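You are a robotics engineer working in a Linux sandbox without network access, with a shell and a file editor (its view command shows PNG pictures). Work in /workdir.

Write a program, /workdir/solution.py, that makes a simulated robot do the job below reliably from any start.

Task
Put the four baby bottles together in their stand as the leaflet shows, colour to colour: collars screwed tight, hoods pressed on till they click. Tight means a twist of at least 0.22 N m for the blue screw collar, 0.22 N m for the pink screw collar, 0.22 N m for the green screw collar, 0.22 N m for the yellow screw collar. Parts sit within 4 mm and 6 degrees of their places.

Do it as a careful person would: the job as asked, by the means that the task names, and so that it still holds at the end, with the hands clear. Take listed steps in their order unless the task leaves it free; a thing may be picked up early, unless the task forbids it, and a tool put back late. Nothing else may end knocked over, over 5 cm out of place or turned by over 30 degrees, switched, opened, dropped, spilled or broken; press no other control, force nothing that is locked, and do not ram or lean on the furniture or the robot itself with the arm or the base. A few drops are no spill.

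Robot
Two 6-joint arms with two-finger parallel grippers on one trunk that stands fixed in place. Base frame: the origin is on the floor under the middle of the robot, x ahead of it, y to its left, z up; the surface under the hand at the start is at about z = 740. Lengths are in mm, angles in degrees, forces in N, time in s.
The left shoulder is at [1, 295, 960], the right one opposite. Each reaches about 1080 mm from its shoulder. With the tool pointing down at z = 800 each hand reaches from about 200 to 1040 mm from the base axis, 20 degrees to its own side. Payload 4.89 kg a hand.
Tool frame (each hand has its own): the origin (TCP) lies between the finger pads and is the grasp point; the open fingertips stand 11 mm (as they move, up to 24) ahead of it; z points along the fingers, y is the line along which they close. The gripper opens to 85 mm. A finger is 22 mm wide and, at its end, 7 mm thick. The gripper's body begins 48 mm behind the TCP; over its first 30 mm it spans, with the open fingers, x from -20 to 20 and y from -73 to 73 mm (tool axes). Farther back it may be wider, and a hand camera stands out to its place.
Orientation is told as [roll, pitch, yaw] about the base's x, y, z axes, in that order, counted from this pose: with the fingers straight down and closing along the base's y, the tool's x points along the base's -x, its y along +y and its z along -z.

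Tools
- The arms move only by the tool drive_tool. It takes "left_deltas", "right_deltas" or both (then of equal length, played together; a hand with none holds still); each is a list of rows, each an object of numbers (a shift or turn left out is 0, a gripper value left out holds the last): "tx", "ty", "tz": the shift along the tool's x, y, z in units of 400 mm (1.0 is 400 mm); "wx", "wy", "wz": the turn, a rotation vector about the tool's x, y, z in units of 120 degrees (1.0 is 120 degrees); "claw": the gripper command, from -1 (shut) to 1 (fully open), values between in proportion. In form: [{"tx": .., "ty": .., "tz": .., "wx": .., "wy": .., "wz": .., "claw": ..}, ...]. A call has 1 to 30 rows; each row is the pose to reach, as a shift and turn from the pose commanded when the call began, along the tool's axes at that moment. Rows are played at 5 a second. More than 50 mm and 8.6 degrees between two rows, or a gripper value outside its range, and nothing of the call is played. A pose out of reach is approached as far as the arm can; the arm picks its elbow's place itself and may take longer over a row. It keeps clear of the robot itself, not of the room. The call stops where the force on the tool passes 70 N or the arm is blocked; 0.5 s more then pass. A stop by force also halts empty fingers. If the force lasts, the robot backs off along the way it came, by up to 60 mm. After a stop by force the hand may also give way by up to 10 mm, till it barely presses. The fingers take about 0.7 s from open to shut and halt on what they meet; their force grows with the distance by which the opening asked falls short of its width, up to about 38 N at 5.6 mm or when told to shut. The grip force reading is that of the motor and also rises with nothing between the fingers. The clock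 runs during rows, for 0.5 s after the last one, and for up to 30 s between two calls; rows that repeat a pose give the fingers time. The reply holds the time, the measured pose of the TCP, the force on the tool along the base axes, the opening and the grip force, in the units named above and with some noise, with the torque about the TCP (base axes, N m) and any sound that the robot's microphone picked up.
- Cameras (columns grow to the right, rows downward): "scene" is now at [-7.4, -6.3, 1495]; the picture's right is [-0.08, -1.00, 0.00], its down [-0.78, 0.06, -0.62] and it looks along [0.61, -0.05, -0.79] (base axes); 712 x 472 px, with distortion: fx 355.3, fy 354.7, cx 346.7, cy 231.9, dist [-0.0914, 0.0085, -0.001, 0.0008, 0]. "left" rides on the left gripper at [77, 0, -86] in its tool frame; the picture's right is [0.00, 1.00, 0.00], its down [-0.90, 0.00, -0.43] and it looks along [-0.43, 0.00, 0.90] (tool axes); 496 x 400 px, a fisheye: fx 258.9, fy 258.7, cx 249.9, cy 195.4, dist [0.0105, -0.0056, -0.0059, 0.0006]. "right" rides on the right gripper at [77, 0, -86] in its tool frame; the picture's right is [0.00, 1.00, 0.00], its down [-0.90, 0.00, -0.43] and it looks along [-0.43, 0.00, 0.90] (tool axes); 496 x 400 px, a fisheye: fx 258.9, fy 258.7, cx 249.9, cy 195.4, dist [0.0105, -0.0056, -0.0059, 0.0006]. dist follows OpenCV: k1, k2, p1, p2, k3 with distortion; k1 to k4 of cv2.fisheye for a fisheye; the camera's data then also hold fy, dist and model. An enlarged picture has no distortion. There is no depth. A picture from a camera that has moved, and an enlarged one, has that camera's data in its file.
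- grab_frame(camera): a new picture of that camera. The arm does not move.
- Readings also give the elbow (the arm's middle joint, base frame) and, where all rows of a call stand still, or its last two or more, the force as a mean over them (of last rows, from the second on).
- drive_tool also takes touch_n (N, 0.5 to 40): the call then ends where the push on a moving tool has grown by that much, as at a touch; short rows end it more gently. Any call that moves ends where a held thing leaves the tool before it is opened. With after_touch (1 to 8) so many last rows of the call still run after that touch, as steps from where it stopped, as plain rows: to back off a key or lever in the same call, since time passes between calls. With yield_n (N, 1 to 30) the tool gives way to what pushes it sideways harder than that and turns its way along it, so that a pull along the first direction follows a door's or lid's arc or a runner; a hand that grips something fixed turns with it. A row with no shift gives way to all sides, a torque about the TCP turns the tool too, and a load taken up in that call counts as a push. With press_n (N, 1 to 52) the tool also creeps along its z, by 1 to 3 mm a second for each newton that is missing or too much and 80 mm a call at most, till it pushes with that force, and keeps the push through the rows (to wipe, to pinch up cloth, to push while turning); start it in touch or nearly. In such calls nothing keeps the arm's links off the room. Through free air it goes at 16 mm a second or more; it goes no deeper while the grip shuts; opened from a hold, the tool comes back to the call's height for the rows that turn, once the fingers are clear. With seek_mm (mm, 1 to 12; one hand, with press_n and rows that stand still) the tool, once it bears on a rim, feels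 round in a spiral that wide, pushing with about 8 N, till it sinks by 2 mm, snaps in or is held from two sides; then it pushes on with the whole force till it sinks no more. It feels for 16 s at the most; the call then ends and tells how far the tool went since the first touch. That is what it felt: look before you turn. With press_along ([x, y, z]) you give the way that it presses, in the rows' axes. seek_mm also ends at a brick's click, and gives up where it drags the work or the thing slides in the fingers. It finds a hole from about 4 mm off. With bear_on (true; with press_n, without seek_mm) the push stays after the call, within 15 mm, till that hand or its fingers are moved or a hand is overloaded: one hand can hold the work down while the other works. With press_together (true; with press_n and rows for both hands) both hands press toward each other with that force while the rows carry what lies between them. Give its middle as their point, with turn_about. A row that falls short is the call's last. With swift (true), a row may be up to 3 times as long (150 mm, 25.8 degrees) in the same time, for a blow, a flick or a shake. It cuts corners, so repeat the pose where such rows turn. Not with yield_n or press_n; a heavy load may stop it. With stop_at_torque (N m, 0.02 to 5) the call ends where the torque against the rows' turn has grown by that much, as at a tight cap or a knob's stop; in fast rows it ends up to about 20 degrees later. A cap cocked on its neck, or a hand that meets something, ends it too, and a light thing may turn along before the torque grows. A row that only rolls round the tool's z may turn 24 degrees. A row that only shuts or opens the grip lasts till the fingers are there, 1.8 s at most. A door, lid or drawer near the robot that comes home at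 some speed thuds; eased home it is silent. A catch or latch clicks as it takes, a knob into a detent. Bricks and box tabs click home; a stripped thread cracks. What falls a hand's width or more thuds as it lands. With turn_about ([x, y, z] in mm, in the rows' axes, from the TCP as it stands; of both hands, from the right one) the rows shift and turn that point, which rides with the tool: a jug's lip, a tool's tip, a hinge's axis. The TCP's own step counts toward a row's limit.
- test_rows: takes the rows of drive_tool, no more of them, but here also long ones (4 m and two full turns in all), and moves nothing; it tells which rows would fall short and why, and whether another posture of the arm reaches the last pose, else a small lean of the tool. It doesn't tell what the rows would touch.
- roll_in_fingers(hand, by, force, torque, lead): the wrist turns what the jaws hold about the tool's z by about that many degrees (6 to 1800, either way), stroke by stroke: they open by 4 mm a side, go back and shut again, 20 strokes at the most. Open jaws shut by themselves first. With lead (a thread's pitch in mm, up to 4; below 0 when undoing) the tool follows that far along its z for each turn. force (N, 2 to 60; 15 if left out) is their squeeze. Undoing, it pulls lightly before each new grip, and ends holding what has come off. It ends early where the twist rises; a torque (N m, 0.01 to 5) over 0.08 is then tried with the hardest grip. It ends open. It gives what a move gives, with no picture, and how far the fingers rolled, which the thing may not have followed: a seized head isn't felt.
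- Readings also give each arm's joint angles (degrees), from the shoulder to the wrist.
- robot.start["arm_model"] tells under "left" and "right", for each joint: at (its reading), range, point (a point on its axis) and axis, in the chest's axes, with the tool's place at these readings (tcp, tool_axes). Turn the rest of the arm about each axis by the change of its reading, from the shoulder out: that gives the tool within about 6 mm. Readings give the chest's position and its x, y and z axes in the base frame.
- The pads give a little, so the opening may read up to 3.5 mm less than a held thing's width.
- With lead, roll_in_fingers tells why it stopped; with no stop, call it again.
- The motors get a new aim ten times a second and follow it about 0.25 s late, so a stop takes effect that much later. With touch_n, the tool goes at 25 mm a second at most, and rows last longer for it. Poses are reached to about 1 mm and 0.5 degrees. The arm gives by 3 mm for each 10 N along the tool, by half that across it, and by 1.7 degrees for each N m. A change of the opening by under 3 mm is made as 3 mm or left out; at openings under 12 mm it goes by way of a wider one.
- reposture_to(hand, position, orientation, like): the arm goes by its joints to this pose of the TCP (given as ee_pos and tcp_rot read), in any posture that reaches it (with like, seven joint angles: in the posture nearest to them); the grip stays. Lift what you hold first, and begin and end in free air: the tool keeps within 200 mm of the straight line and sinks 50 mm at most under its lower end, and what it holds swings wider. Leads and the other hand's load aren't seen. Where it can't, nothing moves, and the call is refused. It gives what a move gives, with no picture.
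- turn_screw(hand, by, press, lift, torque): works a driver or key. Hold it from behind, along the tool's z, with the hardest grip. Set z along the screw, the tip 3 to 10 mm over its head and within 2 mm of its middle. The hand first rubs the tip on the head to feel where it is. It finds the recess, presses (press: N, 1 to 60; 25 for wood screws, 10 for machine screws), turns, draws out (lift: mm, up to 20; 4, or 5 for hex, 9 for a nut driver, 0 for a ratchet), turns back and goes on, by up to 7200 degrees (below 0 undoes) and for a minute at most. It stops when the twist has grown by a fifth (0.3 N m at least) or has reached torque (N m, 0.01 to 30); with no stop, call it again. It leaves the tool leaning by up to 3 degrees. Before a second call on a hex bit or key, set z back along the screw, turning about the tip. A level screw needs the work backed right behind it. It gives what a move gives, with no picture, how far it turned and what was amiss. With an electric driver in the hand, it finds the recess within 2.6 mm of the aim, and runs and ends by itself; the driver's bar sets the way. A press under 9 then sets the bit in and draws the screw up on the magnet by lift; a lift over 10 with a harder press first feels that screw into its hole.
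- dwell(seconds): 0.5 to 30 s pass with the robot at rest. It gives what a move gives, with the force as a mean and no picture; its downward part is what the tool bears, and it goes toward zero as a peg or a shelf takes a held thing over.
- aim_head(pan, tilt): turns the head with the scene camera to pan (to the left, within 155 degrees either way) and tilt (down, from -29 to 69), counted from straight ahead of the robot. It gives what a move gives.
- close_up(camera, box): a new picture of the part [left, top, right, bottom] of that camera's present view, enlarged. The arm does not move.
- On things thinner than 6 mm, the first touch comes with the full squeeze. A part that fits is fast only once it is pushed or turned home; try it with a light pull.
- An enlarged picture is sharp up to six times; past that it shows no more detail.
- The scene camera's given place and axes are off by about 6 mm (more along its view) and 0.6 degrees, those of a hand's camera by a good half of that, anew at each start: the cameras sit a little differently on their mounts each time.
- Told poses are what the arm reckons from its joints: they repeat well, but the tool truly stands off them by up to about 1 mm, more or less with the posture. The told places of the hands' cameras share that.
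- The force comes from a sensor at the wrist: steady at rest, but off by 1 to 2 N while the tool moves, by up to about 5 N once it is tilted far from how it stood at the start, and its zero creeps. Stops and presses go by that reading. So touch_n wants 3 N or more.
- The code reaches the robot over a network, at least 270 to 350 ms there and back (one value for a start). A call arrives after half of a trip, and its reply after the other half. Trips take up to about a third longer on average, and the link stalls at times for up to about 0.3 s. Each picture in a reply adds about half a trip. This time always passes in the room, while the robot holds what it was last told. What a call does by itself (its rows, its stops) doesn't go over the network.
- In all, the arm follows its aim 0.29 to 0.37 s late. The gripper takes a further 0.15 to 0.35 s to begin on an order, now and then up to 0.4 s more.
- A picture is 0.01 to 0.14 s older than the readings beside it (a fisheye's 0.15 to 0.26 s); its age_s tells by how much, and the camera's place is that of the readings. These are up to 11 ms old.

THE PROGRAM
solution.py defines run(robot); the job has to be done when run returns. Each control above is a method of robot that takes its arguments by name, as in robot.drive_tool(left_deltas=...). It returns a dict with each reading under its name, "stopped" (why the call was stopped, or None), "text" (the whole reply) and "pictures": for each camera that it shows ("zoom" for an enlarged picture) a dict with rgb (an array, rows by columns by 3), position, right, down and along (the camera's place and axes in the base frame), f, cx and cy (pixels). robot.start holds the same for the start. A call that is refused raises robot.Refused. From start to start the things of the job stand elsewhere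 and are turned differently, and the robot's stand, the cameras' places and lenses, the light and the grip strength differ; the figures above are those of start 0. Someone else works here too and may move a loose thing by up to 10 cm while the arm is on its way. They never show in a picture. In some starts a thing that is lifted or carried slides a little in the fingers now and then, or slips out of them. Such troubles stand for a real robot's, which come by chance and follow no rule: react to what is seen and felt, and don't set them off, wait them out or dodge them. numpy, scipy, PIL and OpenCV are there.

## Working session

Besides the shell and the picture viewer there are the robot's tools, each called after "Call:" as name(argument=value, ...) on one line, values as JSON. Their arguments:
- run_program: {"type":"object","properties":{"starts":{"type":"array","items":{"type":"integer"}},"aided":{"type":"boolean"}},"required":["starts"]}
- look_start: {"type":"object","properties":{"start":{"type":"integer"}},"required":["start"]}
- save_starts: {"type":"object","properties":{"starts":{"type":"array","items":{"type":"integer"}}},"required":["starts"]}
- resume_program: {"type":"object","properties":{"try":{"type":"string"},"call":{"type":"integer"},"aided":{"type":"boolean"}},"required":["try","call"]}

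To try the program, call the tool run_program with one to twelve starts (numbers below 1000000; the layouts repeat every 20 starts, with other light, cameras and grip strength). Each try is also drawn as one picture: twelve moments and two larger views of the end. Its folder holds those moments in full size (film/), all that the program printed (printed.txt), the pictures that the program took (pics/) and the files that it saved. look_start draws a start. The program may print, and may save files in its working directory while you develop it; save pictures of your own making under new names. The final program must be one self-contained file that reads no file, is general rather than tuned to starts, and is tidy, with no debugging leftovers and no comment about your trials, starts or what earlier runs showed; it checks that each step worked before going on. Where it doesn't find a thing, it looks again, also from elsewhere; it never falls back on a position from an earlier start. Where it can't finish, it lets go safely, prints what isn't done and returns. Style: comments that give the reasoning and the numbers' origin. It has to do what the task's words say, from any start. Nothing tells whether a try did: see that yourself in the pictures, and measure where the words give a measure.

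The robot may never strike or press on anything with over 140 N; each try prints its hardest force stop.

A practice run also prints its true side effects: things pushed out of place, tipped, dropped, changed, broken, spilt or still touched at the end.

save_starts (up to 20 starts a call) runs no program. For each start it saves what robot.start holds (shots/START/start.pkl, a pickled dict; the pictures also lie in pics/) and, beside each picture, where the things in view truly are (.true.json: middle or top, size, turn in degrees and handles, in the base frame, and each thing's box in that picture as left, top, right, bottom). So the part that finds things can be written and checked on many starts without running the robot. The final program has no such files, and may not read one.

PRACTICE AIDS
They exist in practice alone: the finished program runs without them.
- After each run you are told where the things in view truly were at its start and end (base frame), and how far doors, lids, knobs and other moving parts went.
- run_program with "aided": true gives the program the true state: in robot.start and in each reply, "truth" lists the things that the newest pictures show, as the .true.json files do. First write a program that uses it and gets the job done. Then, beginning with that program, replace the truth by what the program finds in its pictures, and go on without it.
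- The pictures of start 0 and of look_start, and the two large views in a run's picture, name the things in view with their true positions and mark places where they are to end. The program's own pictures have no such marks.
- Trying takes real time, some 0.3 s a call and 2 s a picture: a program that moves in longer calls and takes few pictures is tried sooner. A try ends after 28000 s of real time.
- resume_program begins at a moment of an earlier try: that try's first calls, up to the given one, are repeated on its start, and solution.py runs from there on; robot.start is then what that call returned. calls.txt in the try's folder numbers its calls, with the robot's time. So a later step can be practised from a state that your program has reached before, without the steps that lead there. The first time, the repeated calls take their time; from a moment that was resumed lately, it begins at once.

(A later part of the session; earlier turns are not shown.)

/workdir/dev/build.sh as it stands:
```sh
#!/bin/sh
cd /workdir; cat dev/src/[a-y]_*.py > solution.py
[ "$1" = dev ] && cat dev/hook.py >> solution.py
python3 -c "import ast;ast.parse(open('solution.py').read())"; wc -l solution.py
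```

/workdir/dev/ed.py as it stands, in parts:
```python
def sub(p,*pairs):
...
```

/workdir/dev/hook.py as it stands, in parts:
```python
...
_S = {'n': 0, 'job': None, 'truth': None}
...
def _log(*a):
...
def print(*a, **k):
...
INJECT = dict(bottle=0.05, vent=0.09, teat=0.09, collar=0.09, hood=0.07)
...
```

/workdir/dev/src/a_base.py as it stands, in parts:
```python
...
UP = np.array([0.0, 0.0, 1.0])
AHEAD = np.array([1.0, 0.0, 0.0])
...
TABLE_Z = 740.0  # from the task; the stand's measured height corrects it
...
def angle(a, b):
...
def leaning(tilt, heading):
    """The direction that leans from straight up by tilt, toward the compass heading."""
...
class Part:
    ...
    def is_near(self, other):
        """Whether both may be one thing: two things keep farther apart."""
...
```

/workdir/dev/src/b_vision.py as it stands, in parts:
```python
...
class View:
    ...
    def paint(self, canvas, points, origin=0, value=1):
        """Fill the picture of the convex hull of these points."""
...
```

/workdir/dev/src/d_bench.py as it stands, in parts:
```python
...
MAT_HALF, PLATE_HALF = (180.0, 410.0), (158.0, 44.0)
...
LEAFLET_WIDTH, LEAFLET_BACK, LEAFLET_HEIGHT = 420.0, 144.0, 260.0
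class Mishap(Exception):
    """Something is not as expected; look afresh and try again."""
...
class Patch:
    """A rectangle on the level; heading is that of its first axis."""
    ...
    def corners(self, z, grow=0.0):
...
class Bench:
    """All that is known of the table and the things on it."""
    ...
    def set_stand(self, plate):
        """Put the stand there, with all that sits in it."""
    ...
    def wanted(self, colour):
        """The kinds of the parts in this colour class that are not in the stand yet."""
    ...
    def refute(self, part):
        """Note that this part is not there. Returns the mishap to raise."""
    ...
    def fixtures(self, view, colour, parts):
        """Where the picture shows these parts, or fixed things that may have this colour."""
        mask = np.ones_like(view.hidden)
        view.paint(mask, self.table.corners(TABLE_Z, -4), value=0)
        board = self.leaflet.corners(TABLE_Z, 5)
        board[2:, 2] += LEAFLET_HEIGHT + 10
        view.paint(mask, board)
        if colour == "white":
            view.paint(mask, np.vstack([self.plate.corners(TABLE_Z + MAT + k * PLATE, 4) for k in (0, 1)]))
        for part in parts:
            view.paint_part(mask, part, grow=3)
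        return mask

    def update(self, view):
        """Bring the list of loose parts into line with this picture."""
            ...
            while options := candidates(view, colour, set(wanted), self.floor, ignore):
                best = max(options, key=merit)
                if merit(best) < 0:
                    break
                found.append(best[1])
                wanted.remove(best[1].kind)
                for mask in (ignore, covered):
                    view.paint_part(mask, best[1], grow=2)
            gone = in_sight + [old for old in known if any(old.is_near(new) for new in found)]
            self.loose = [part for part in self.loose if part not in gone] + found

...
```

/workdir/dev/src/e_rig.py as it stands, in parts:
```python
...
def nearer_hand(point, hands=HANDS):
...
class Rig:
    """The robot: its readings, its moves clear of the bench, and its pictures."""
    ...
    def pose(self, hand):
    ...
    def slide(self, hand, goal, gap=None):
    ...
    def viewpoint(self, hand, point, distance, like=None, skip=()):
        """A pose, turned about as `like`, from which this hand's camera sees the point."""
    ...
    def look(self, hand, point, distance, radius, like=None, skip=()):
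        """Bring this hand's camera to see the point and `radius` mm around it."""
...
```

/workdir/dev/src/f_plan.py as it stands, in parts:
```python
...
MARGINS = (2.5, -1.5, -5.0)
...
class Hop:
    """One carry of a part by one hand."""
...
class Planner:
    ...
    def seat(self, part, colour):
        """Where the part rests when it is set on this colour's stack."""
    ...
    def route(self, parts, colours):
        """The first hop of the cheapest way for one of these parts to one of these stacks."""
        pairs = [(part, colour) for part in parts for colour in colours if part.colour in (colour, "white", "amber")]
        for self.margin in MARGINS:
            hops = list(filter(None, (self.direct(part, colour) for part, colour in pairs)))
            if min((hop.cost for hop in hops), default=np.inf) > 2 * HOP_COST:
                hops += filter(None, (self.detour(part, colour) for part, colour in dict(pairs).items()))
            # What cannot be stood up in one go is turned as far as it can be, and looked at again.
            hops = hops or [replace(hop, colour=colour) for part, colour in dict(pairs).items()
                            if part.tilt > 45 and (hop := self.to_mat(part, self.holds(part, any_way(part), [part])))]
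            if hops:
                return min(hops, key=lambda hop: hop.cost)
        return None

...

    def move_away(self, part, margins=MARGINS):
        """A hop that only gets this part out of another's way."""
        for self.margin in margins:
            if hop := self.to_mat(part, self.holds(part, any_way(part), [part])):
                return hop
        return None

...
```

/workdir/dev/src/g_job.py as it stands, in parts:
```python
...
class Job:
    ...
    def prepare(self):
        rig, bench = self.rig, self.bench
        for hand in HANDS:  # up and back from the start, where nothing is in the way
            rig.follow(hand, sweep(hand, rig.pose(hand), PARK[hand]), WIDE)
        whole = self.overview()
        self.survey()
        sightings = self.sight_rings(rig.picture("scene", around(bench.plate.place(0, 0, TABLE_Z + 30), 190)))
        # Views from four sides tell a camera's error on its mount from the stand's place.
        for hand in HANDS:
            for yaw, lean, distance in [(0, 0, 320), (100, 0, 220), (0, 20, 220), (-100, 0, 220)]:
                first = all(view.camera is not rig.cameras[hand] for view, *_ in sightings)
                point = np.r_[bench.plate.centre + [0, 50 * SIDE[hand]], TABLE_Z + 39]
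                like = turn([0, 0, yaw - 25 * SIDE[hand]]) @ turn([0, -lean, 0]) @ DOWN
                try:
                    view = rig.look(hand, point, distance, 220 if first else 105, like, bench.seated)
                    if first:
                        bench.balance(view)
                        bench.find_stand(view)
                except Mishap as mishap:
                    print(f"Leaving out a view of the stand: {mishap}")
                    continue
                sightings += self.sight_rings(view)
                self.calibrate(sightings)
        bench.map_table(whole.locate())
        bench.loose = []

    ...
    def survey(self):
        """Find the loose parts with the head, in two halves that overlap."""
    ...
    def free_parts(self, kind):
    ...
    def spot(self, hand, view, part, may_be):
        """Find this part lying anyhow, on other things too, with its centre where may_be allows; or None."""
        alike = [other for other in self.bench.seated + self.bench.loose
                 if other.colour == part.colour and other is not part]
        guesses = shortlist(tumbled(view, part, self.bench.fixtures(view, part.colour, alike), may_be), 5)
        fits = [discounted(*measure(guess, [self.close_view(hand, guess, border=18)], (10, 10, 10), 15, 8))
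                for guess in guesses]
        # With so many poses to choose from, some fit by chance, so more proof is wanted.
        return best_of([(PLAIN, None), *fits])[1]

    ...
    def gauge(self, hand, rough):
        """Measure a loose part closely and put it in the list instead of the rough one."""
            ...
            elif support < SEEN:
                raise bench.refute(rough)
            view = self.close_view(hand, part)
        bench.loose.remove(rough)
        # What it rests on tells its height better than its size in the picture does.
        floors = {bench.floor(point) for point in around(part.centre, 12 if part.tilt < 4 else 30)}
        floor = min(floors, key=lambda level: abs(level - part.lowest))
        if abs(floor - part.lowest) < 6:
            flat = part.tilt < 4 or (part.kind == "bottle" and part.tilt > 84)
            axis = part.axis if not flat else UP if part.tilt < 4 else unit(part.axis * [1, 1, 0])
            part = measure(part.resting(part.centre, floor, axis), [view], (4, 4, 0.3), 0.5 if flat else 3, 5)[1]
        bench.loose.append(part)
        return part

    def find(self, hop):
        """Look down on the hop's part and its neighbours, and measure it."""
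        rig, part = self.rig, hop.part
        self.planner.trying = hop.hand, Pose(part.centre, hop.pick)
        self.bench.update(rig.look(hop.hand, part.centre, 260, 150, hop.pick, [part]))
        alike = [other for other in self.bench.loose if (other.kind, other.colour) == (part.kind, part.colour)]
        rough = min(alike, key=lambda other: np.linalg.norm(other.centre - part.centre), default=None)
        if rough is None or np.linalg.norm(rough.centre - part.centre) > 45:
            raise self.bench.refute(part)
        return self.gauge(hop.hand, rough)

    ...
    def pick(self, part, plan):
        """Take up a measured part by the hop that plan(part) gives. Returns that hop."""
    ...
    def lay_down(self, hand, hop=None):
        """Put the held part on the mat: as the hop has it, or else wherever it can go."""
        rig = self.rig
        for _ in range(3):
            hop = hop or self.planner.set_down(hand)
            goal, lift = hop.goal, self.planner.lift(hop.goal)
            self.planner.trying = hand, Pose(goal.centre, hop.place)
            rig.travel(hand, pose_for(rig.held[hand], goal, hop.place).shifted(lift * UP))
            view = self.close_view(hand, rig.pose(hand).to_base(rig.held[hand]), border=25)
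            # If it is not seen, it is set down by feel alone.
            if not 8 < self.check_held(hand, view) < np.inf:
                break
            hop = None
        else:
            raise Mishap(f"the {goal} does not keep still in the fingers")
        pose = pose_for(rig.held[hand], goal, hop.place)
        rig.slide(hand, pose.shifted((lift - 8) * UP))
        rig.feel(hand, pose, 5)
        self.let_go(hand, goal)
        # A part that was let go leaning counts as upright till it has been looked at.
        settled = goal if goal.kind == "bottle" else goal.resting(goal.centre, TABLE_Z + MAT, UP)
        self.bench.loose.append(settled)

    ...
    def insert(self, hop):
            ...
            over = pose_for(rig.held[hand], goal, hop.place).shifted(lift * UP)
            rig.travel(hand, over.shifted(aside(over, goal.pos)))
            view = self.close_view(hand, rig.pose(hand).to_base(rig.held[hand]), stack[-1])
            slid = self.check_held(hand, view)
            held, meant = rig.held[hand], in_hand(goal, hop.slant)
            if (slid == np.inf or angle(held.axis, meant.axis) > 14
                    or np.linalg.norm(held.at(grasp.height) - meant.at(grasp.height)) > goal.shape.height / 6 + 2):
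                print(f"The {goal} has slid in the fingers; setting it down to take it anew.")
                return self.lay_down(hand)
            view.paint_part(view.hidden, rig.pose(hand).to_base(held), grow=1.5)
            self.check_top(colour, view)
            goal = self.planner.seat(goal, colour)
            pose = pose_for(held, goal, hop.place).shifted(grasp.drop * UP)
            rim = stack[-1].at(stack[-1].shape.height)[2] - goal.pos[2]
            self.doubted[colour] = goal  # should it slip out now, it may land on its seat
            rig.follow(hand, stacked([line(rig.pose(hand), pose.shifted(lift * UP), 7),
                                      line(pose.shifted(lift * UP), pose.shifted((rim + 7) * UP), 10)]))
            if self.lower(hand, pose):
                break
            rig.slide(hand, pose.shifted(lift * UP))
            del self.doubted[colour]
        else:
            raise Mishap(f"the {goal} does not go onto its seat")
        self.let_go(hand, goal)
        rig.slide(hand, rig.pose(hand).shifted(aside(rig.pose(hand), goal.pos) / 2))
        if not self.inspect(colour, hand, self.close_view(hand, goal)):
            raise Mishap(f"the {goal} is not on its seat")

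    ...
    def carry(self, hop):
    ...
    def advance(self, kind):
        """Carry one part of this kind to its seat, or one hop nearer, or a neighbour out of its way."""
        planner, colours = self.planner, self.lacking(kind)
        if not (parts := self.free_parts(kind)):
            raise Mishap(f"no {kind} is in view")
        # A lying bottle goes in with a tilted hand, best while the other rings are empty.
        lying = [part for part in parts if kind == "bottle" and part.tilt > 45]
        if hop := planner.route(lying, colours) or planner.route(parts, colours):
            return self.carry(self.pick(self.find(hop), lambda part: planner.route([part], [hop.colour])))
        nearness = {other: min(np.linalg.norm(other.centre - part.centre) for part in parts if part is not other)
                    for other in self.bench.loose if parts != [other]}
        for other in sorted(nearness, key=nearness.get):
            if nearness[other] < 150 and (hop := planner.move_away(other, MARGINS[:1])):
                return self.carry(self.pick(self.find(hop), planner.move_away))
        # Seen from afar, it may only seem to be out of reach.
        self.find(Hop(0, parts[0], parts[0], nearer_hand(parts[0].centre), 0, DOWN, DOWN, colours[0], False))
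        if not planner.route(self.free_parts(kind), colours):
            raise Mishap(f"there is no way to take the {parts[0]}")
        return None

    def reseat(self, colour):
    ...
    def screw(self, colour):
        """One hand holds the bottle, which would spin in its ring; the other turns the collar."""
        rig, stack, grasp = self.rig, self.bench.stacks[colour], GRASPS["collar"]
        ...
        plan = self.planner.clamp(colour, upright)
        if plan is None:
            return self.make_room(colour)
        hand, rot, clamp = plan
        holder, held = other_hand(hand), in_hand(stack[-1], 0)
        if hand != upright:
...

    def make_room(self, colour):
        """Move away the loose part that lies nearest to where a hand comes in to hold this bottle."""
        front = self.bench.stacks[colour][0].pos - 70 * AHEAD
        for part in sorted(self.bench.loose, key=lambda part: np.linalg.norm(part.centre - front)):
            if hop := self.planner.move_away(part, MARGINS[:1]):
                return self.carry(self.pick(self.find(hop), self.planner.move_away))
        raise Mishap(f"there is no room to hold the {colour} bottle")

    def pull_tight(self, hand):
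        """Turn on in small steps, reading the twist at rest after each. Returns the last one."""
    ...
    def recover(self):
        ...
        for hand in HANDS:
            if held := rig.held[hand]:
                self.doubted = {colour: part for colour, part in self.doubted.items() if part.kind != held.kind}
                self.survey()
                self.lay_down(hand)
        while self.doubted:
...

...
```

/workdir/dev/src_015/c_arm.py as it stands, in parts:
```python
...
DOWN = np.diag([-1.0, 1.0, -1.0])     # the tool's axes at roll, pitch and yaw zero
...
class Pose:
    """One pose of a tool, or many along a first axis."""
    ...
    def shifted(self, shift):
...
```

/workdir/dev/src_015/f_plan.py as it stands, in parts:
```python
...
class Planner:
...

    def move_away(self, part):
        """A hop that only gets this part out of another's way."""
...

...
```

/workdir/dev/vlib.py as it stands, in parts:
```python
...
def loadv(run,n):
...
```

View /workdir/dev/v.png

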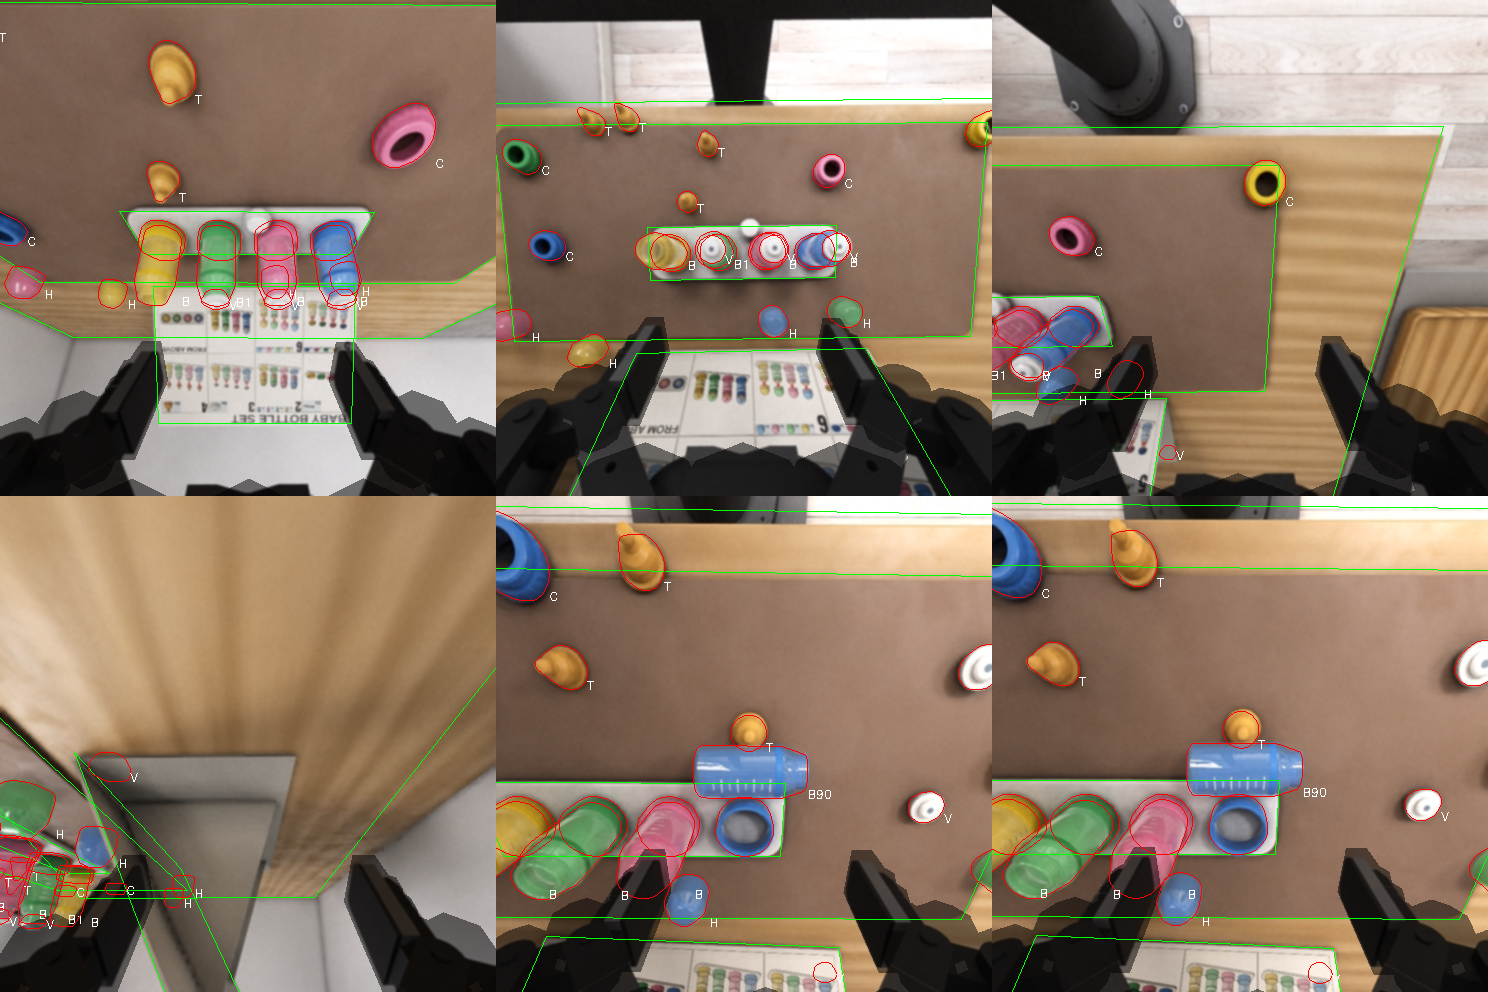

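```bash
cd /workdir && export OMP_NUM_THREADS=1; awk '$1>150 && $1<1050' runs/017_start124/log.txt | cut -c1-150 | grep -vE "route none|check_top|inspect|feel|grip" | awk '!/ m /||!seen[$3]++' | grep -E "yellow|>>>" | head -60
```

```text
158    m 23 check_held yellow bottle [559.1 -87.4 921.7] t0.2 d [0.4 0.6 1.4] s0.73 ERR [ 0.1  0.6 -0.3] tt1
160 >>> INJECT drop yellow bottle [555.4 -90.9 921.1] t0.2 #60
165 >>> 165 s: injected: the held thing left the tool #63
186 update v26 n=19 {'blue bottle*': 1, 'yellow bottle*': 1} 
186 update v27 n=19 {'blue bottle*': 1, 'yellow bottle*': 1, 'yellow collar*': 1} 
186 route yellow bottle [ 510.6 -147.2  771.2] t90.0 left slant -35 cost 131 -> yellow seat #72 
200 update v28 n=19 {'blue bottle*': 1, 'yellow collar*': 1, 'yellow bottle*': 1} 
200    m 29 tried yellow bottle [ 502.2 -144.5  769.5] t88.2 d [ 0.1 -2.2 -1.7] s0.32 ERR [  5.2  -4.5 -20.5] tt127
200    m 31 spot yellow bottle [ 494.  -142.9  787.7] t136.3 d [ 3.8  1.4 -0.3] s0.44 ERR [-3.  -2.9 -2.3] tt127
200    m 32 spot yellow bottle [ 502.  -144.3  770.7] t71.4 d [ 0.7 -2.3 -5.3] s0.29 ERR [  5.   -4.3 -19.3] tt127
200    m 33 spot yellow bottle [ 479.4 -153.4  792.2] t166.8 d [-1.  -2.4  4.2] s0.33 ERR [-17.6 -13.4   2.2] tt127
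200    m 34 spot yellow bottle [ 484.3 -149.7  785.5] t16.0 d [-3.2 -1.2 -2.5] s0.22 ERR [-12.7  -9.7  -4.5] tt127
200    m 35 spot yellow bottle [ 497.7 -141.6  785.5] t124.6 d [-1.5 -1.1 -2.5] s0.66 ERR [ 0.7 -1.6 -4.5] tt127
200    m 36 gauge yellow bottle [ 501.5 -139.6  771.3] t90.6 d [3.7 1.9 0.1] s0.17 ERR [  4.5   0.4 -18.7] tt127
200 route yellow bottle [ 501.5 -139.6  771.3] t90.6 left slant 45 cost 104 -> yellow seat #83 
240    m 37 tried yellow bottle [ 502.4 -140.5  773.2] t94.3 d [ 0.9 -0.9  1.9] s0.25 ERR [  5.4  -0.5 -16.8] tt127
240    m 39 spot yellow bottle [565.  -68.5 769.8] t93.6 d [-0.7  7.   5.8] s0.24 
240    m 40 spot yellow bottle [ 478.1 -164.3  806.3] t138.1 d [ 8.2 -1.3  6.3] s0.20 ERR [-18.9 -24.3  16.3] tt127
240    m 41 spot yellow bottle [ 472.9 -169.   799.7] t24.5 d [ 4.8 -3.5 -0.3] s0.16 ERR [-24.1 -29.    9.7] tt127
240    m 42 spot yellow bottle [568.1 -60.8 764.1] t88.6 d [  1.2 -10.3   0.1] s0.15 
240    m 43 spot yellow bottle [ 461.2 -163.9  801.1] t163.4 d [-3.4  1.5  1.1] s0.19 
240 >>> 240 s: the yellow bottle is not where it was #92
264 update v45 n=19 {'blue bottle*': 1, 'yellow bottle*': 1} 
264 update v46 n=19 {'blue bottle*': 1, 'yellow bottle*': 1, 'yellow collar*': 1} 
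264 route yellow bottle [ 510.5 -147.2  771.2] t90.0 left slant -35 cost 145 -> yellow seat #98 
279 update v47 n=19 {'blue bottle*': 1, 'yellow collar*': 1, 'yellow bottle*': 1} 
279    m 48 tried yellow bottle [ 502.  -144.3  770.8] t88.7 d [-0.5 -1.9 -0.4] s0.30 ERR [  5.   -4.3 -19.2] tt127
279    m 50 spot yellow bottle [ 494.1 -143.   787.4] t136.3 d [ 3.6  1.4 -0.6] s0.44 ERR [-2.9 -3.  -2.6] tt127
279    m 51 spot yellow bottle [ 502.2 -144.6  770.3] t71.7 d [ 0.6 -2.4 -5.7] s0.29 ERR [  5.2  -4.6 -19.7] tt127
279    m 52 spot yellow bottle [ 479.6 -153.5  791.1] t166.4 d [-1.1 -2.   3.1] s0.32 ERR [-17.4 -13.5   1.1] tt127
279    m 53 spot yellow bottle [ 484.7 -150.8  786.8] t13.7 d [-2.7 -2.2 -1.2] s0.22 ERR [-12.3 -10.8  -3.2] tt127
279    m 54 spot yellow bottle [ 497.4 -141.5  787.2] t125.1 d [-2.1 -0.8 -0.8] s0.64 ERR [ 0.4 -1.5 -2.8] tt127
279    m 55 gauge yellow bottle [ 501.4 -139.8  771.3] t90.6 d [4.  1.7 0.1] s0.16 ERR [  4.4   0.2 -18.7] tt127
279 route yellow bottle [ 501.4 -139.8  771.3] t90.6 right slant 45 cost 116 -> yellow seat #109 
323    m 56 tried yellow bottle [ 505.7 -133.8  770.3] t92.2 d [ 4.3  6.  -0.9] s0.24 ERR [  8.7   6.2 -19.7] tt127
323    m 58 spot yellow bottle [564.7 -68.9 770.4] t89.6 d [-1.2  5.2  6.4] s0.23 
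323    m 59 spot yellow bottle [ 483.6 -157.4  803.6] t21.1 d [14.2  4.3  3.6] s0.19 ERR [-13.4 -17.4  13.6] tt127
323    m 60 spot yellow bottle [ 478.2 -161.8  806.8] t138.2 d [ 7.2 -2.3  6.8] s0.22 ERR [-18.8 -21.8  16.8] tt127
323    m 61 spot yellow bottle [ 463.1 -160.8  802.3] t166.2 d [-3.1  1.   2.3] s0.19 
323    m 62 spot yellow bottle [569.9 -58.1 762.1] t90.3 d [ 4.  -7.9 -1.9] s0.14 
323 >>> 323 s: the yellow bottle is not where it was #119
352 update v65 n=18 {'blue bottle*': 1, 'yellow collar*': 1} 
361    m 67 spot yellow bottle [ 504.7 -148.9  780.1] t106.7 d [-3.3  0.6  4.1] s0.27 ERR [ 7.7 -8.9 -9.9] tt127
361    m 68 spot yellow bottle [ 506.  -150.1  777.1] t93.8 d [-9.9 10.7 13.1] s0.25 ERR [  9.  -10.1 -12.9] tt127
361    m 69 spot yellow bottle [ 498.2 -142.4  787.6] t125.7 d [ 0.4 -4.7 -0.4] s0.55 ERR [ 1.2 -2.4 -2.4] tt127
361    m 70 spot yellow bottle [ 491.7 -140.6  791.1] t39.2 d [-2.5  1.7  3.1] s0.25 ERR [-5.3 -0.6  1.1] tt127
361    m 71 spot yellow bottle [ 487.9 -139.6  790.8] t138.1 d [-2.7  4.8  2.8] s0.31 ERR [-9.1  0.4  0.8] tt127
378    m 73 spot yellow bottle [ 502.6 -136.   792.4] t46.5 d [-1.6  0.5  4.4] s0.26 ERR [5.6 4.  2.4] tt127
378    m 74 spot yellow bottle [ 504.2 -133.   798. ] t17.8 d [ 0.   3.6 10. ] s0.22 ERR [7.2 7.  8. ] tt127
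378    m 75 spot yellow bottle [ 485.9 -148.3  782.6] t32.5 d [-6.  -6.1 -5.4] s0.28 ERR [-11.1  -8.3  -7.4] tt127
378    m 76 spot yellow bottle [ 490.5 -146.9  779.4] t134.3 d [ 0.1 -3.3 -8.6] s0.39 ERR [ -6.5  -6.9 -10.6] tt127
378    m 77 spot yellow bottle [ 507.  -139.5  761.5] t86.0 d [-1.8  1.9 -2.5] s0.19 ERR [ 10.    0.5 -28.5] tt127
500 >>> INJECT drop blue bottle [625.1 347.1 805.9] t90.2 #180
505 >>> 505 s: injected: the held thing left the tool #183
512 update v90 n=18 {'blue bottle*': 1, 'yellow collar*': 1} 
563 route yellow bottle [ 527.  -107.4  797. ] t0.0 left slant 0 cost 46 -> yellow seat #207 
568    m 97 tried yellow bottle [ 531.  -100.2  795. ] t8.0 d [ 4.   7.1 -2. ] s0.32 
568    m 99 spot yellow bottle [ 500.5 -138.7  792.1] t50.9 d [-1.7  1.5  4.1] s0.27 ERR [3.5 1.3 2.1] tt127
568    m 100 spot yellow bottle [ 493.1 -146.5  780.9] t133.0 d [ 5.2  0.1 -7.1] s0.45 ERR [-3.9 -6.5 -9.1] tt127
568    m 101 spot yellow bottle [ 485.9 -147.8  787.6] t28.9 d [-6.6 -2.9 -0.4] s0.24 ERR [-11.1  -7.8  -2.4] tt127
```

```bash
cd /workdir && cat > /tmp/e4.py <<'EOF'
exec(open('/workdir/dev/ed.py').read())
sub('d_bench.py',
('''        board = self.leaflet.corners(TABLE_Z, 5)
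        board[2:, 2] += LEAFLET_HEIGHT + 10
        view.paint(mask, board)
''','''        foot = self.leaflet.corners(TABLE_Z, 5)
        view.paint(mask, np.vstack([foot, foot[2:] + (LEAFLET_HEIGHT + 10) * UP]))
'''),
('''            gone = in_sight + [old for old in known if any(old.is_near(new) for new in found)]
''','''            gone = in_sight + [old for old in known if old.kind not in self.wanted(colour)
                               or any(old.is_near(new) for new in found)]
'''))
sub('g_job.py',
('flat = part.tilt < 4 or (part.kind == "bottle" and part.tilt > 84)','flat = part.tilt < 4 or (part.kind == "bottle" and abs(part.tilt - 90) < 6)'),
('may_be), 5)','may_be), 8)'),
('''        self.planner.trying = hand, Pose(goal.centre, hop.place)
        for _ in range(3):
            over =''','''        self.planner.trying = hand, Pose(goal.centre, hop.place)
        self.doubted[colour] = goal  # should it slip out, it may land on its seat
        for _ in range(3):
            over ='''),
('''                return self.lay_down(hand)
            view.paint_part''','''                del self.doubted[colour]
                return self.lay_down(hand)
            view.paint_part'''),
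('''            self.doubted[colour] = goal  # should it slip out now, it may land on its seat
            rig.follow''','''            rig.follow'''),
('''            rig.slide(hand, pose.shifted(lift * UP))
            del self.doubted[colour]
''','''            rig.slide(hand, pose.shifted(lift * UP))
'''),
('''            if held := rig.held[hand]:
                self.doubted = {colour: part for colour, part in self.doubted.items() if part.kind != held.kind}
                self.survey()
''','''            if rig.held[hand]:
                self.survey()
'''),
('''        nearness = {other: min(np.linalg.norm(other.centre - part.centre) for part in parts if part is not other)
                    for other in self.bench.loose if parts != [other]}
        for other in sorted(nearness, key=nearness.get):
            if nearness[other] < 150 and (hop := planner.move_away(other, MARGINS[:1])):
                return self.carry(self.pick(self.find(hop), planner.move_away))
        # Seen from afar, it may only seem to be out of reach.
        self.find(Hop(0, parts[0], parts[0], nearer_hand(parts[0].centre), 0, DOWN, DOWN, colours[0], False))
        if not planner.route(self.free_parts(kind), colours):
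            raise Mishap(f"there is no way to take the {parts[0]}")
        return None
''','''        # Seen from afar, it may only seem to be out of reach, or be no part at all.
        part, hand = parts[0], nearer_hand(parts[0].centre)
        if not self.rig.viewpoint(hand, part.centre, 260):
            raise self.bench.refute(part)
        part = self.find(hand, part, DOWN)
        if not planner.route([part], colours):
            self.make_room(part.centre, f"to take the {part}", part)
        return None

    def make_room(self, point, purpose, spared=None):
        """Move away the loose part that is nearest to this point and can be taken."""
        for part in sorted(self.bench.loose, key=lambda part: np.linalg.norm(part.centre - point)):
            near = part is not spared and np.linalg.norm(part.centre - point) < 150
            if near and (hop := self.planner.move_away(part)):
                return self.carry(self.pick(self.find(hop.hand, part, hop.pick), self.planner.move_away))
        raise Mishap(f"there is no room {purpose}")
'''),
('''            return self.carry(self.pick(self.find(hop), lambda part: planner.route([part], [hop.colour])))
''','''            part = self.find(hop.hand, hop.part, hop.pick)
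            return self.carry(self.pick(part, lambda part: planner.route([part], [hop.colour])))
'''),
('''    def find(self, hop):
        """Look down on the hop's part and its neighbours, and measure it."""
        rig, part = self.rig, hop.part
        self.planner.trying = hop.hand, Pose(part.centre, hop.pick)
        self.bench.update(rig.look(hop.hand, part.centre, 260, 150, hop.pick, [part]))
''','''    def find(self, hand, part, like):
        """Look down on the part and its neighbours, with the tool turned about as `like`, and measure it."""
        self.planner.trying = hand, Pose(part.centre, like)
        self.bench.update(self.rig.look(hand, part.centre, 260, 150, like, [part]))
'''),
('return self.gauge(hop.hand, rough)','return self.gauge(hand, rough)'),
('''            return self.make_room(colour)
''','''            return self.make_room(stack[0].pos - 70 * AHEAD, f"to hold the {colour} bottle")
'''),
('''    def make_room(self, colour):
        """Move away the loose part that lies nearest to where a hand comes in to hold this bottle."""
        front = self.bench.stacks[colour][0].pos - 70 * AHEAD
        for part in sorted(self.bench.loose, key=lambda part: np.linalg.norm(part.centre - front)):
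            if hop := self.planner.move_away(part, MARGINS[:1]):
                return self.carry(self.pick(self.find(hop), self.planner.move_away))
        raise Mishap(f"there is no room to hold the {colour} bottle")

''',''))
sub('f_plan.py',('def move_away(self, part, margins=MARGINS):','def move_away(self, part):'),('for self.margin in margins:','for self.margin in MARGINS:'))
EOF
python3 /tmp/e4.py
cat > dev/t25.py <<'EOF'
exec(open('/workdir/dev/vlib.py').read())
cv2.setNumThreads(1)
v=loadv('017_start137',123); b=v.bench; b.loose=v.after
class R:
    start=dict(pictures={})
rig=Rig(R,b); P=Planner(rig)
bot=[p for p in b.loose if p.kind=='bottle'][0]
def show(h): return h and (str(h.part),h.hand,h.slant,'tooltilt %.0f'%angle(h.pick[:,2],-UP),h.pick[:,1],'goal tilt %.0f'%h.goal.tilt,h.final,round(h.cost),P.margin)
for p in sorted(b.loose,key=lambda p:np.linalg.norm(p.centre-bot.centre))[:2]: print(p,p.centre,show(P.move_away(p)))
t=sorted(b.loose,key=lambda p:np.linalg.norm(p.centre-bot.centre))[1]; b.loose.remove(t); print(show(P.route([bot],['blue'])))
EOF
export OMP_NUM_THREADS=1; timeout 300 python3 dev/t25.py
```

```text
blue bottle [479.63  82.71 771.2 ] None
teat [447.7   80.53 765.  ] ('teat', 'left', -12, 'tooltilt 12', array([0., 1., 0.]), 'goal tilt 0', False, 170, -5.0)
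('blue bottle', 'left', -35, 'tooltilt 56', array([-0.97,  0.  , -0.26]), 'goal tilt 0', True, 262, -5.0)
```

```bash
cd /workdir && cat >> dev/hook.py <<'EOF'

# ---- other injected troubles
EVENTS = dict(stand=0.9, cocked=0.4, weak=0.4, overview=0.4)
def _rng(job): 
    if 'rng2' not in _S:
        r = _S['rng2'] = np.random.default_rng(int(job.rig.robot.start['pictures']['scene']['rgb'][::5, ::7].astype(int).sum()))
        _S['ev'] = {k: r.random() < p for k, p in EVENTS.items()}; _S['at'] = int(r.integers(0, 28)); _S['k'] = 0; _log('>>> EVENTS', _S['ev'], _S['at'])
    return _S['rng2']
def _shifting(name):
    f = getattr(Job, name)
    def g(self, *a):
        r = _rng(self)
        if _S['k'] == _S['at'] and _S['ev']['stand']:
            p = self.bench.plate; d = leaning(90, r.uniform(0, 360))[:2] * r.uniform(20, 100)
            old = self.bench.stacks[a[0].colour][0].pos.copy() if name == 'insert' else 0
            self.bench.set_stand(Patch(p.centre + d, p.heading + r.uniform(-8, 8), PLATE_HALF)); _log('>>> INJECT stand belief shifted', d, name)
            if name == 'insert': a[0].goal = self.planner.seat(a[0].goal, a[0].colour)
        _S['k'] += 1
        return f(self, *a)
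    setattr(Job, name, g)
if EVENTS:
    for _n in ('insert', 'screw', 'press'): _shifting(_n)
    _pt = Job.pull_tight
    def _pt2(self, hand):
        t = _pt(self, hand); _S['pt'] = _S.get('pt', 0) + 1
        return 0.1 if _S['ev']['cocked'] and _S['pt'] in (2, 3, 4) else t
    Job.pull_tight = _pt2
    _call = Rig.call
    def _call2(self, control, **k):
        if 'press_n' in k and _S['ev']['weak']:
            _S['pr'] = _S.get('pr', 0) + 1
            if _S['pr'] in (2, 3, 4): k['press_n'] = 4
        return _call(self, control, **k)
    Rig.call = _call2
    _fs = Bench.find_stand
    def _fs2(self, view):
        _rng(_S['job']); _S['fs'] = _S.get('fs', 0) + 1
        if _S['fs'] == 1 and _S['ev']['overview']: raise Mishap('injected')
        return _fs(self, view)
    Bench.find_stand = _fs2
EOF
sed -i 's/^INJECT = dict(.*/INJECT = dict(bottle=0.025, vent=0.04, teat=0.04, collar=0.05, hood=0.04)/' dev/hook.py; dev/build.sh dev
```

```text
2234 solution.py
```

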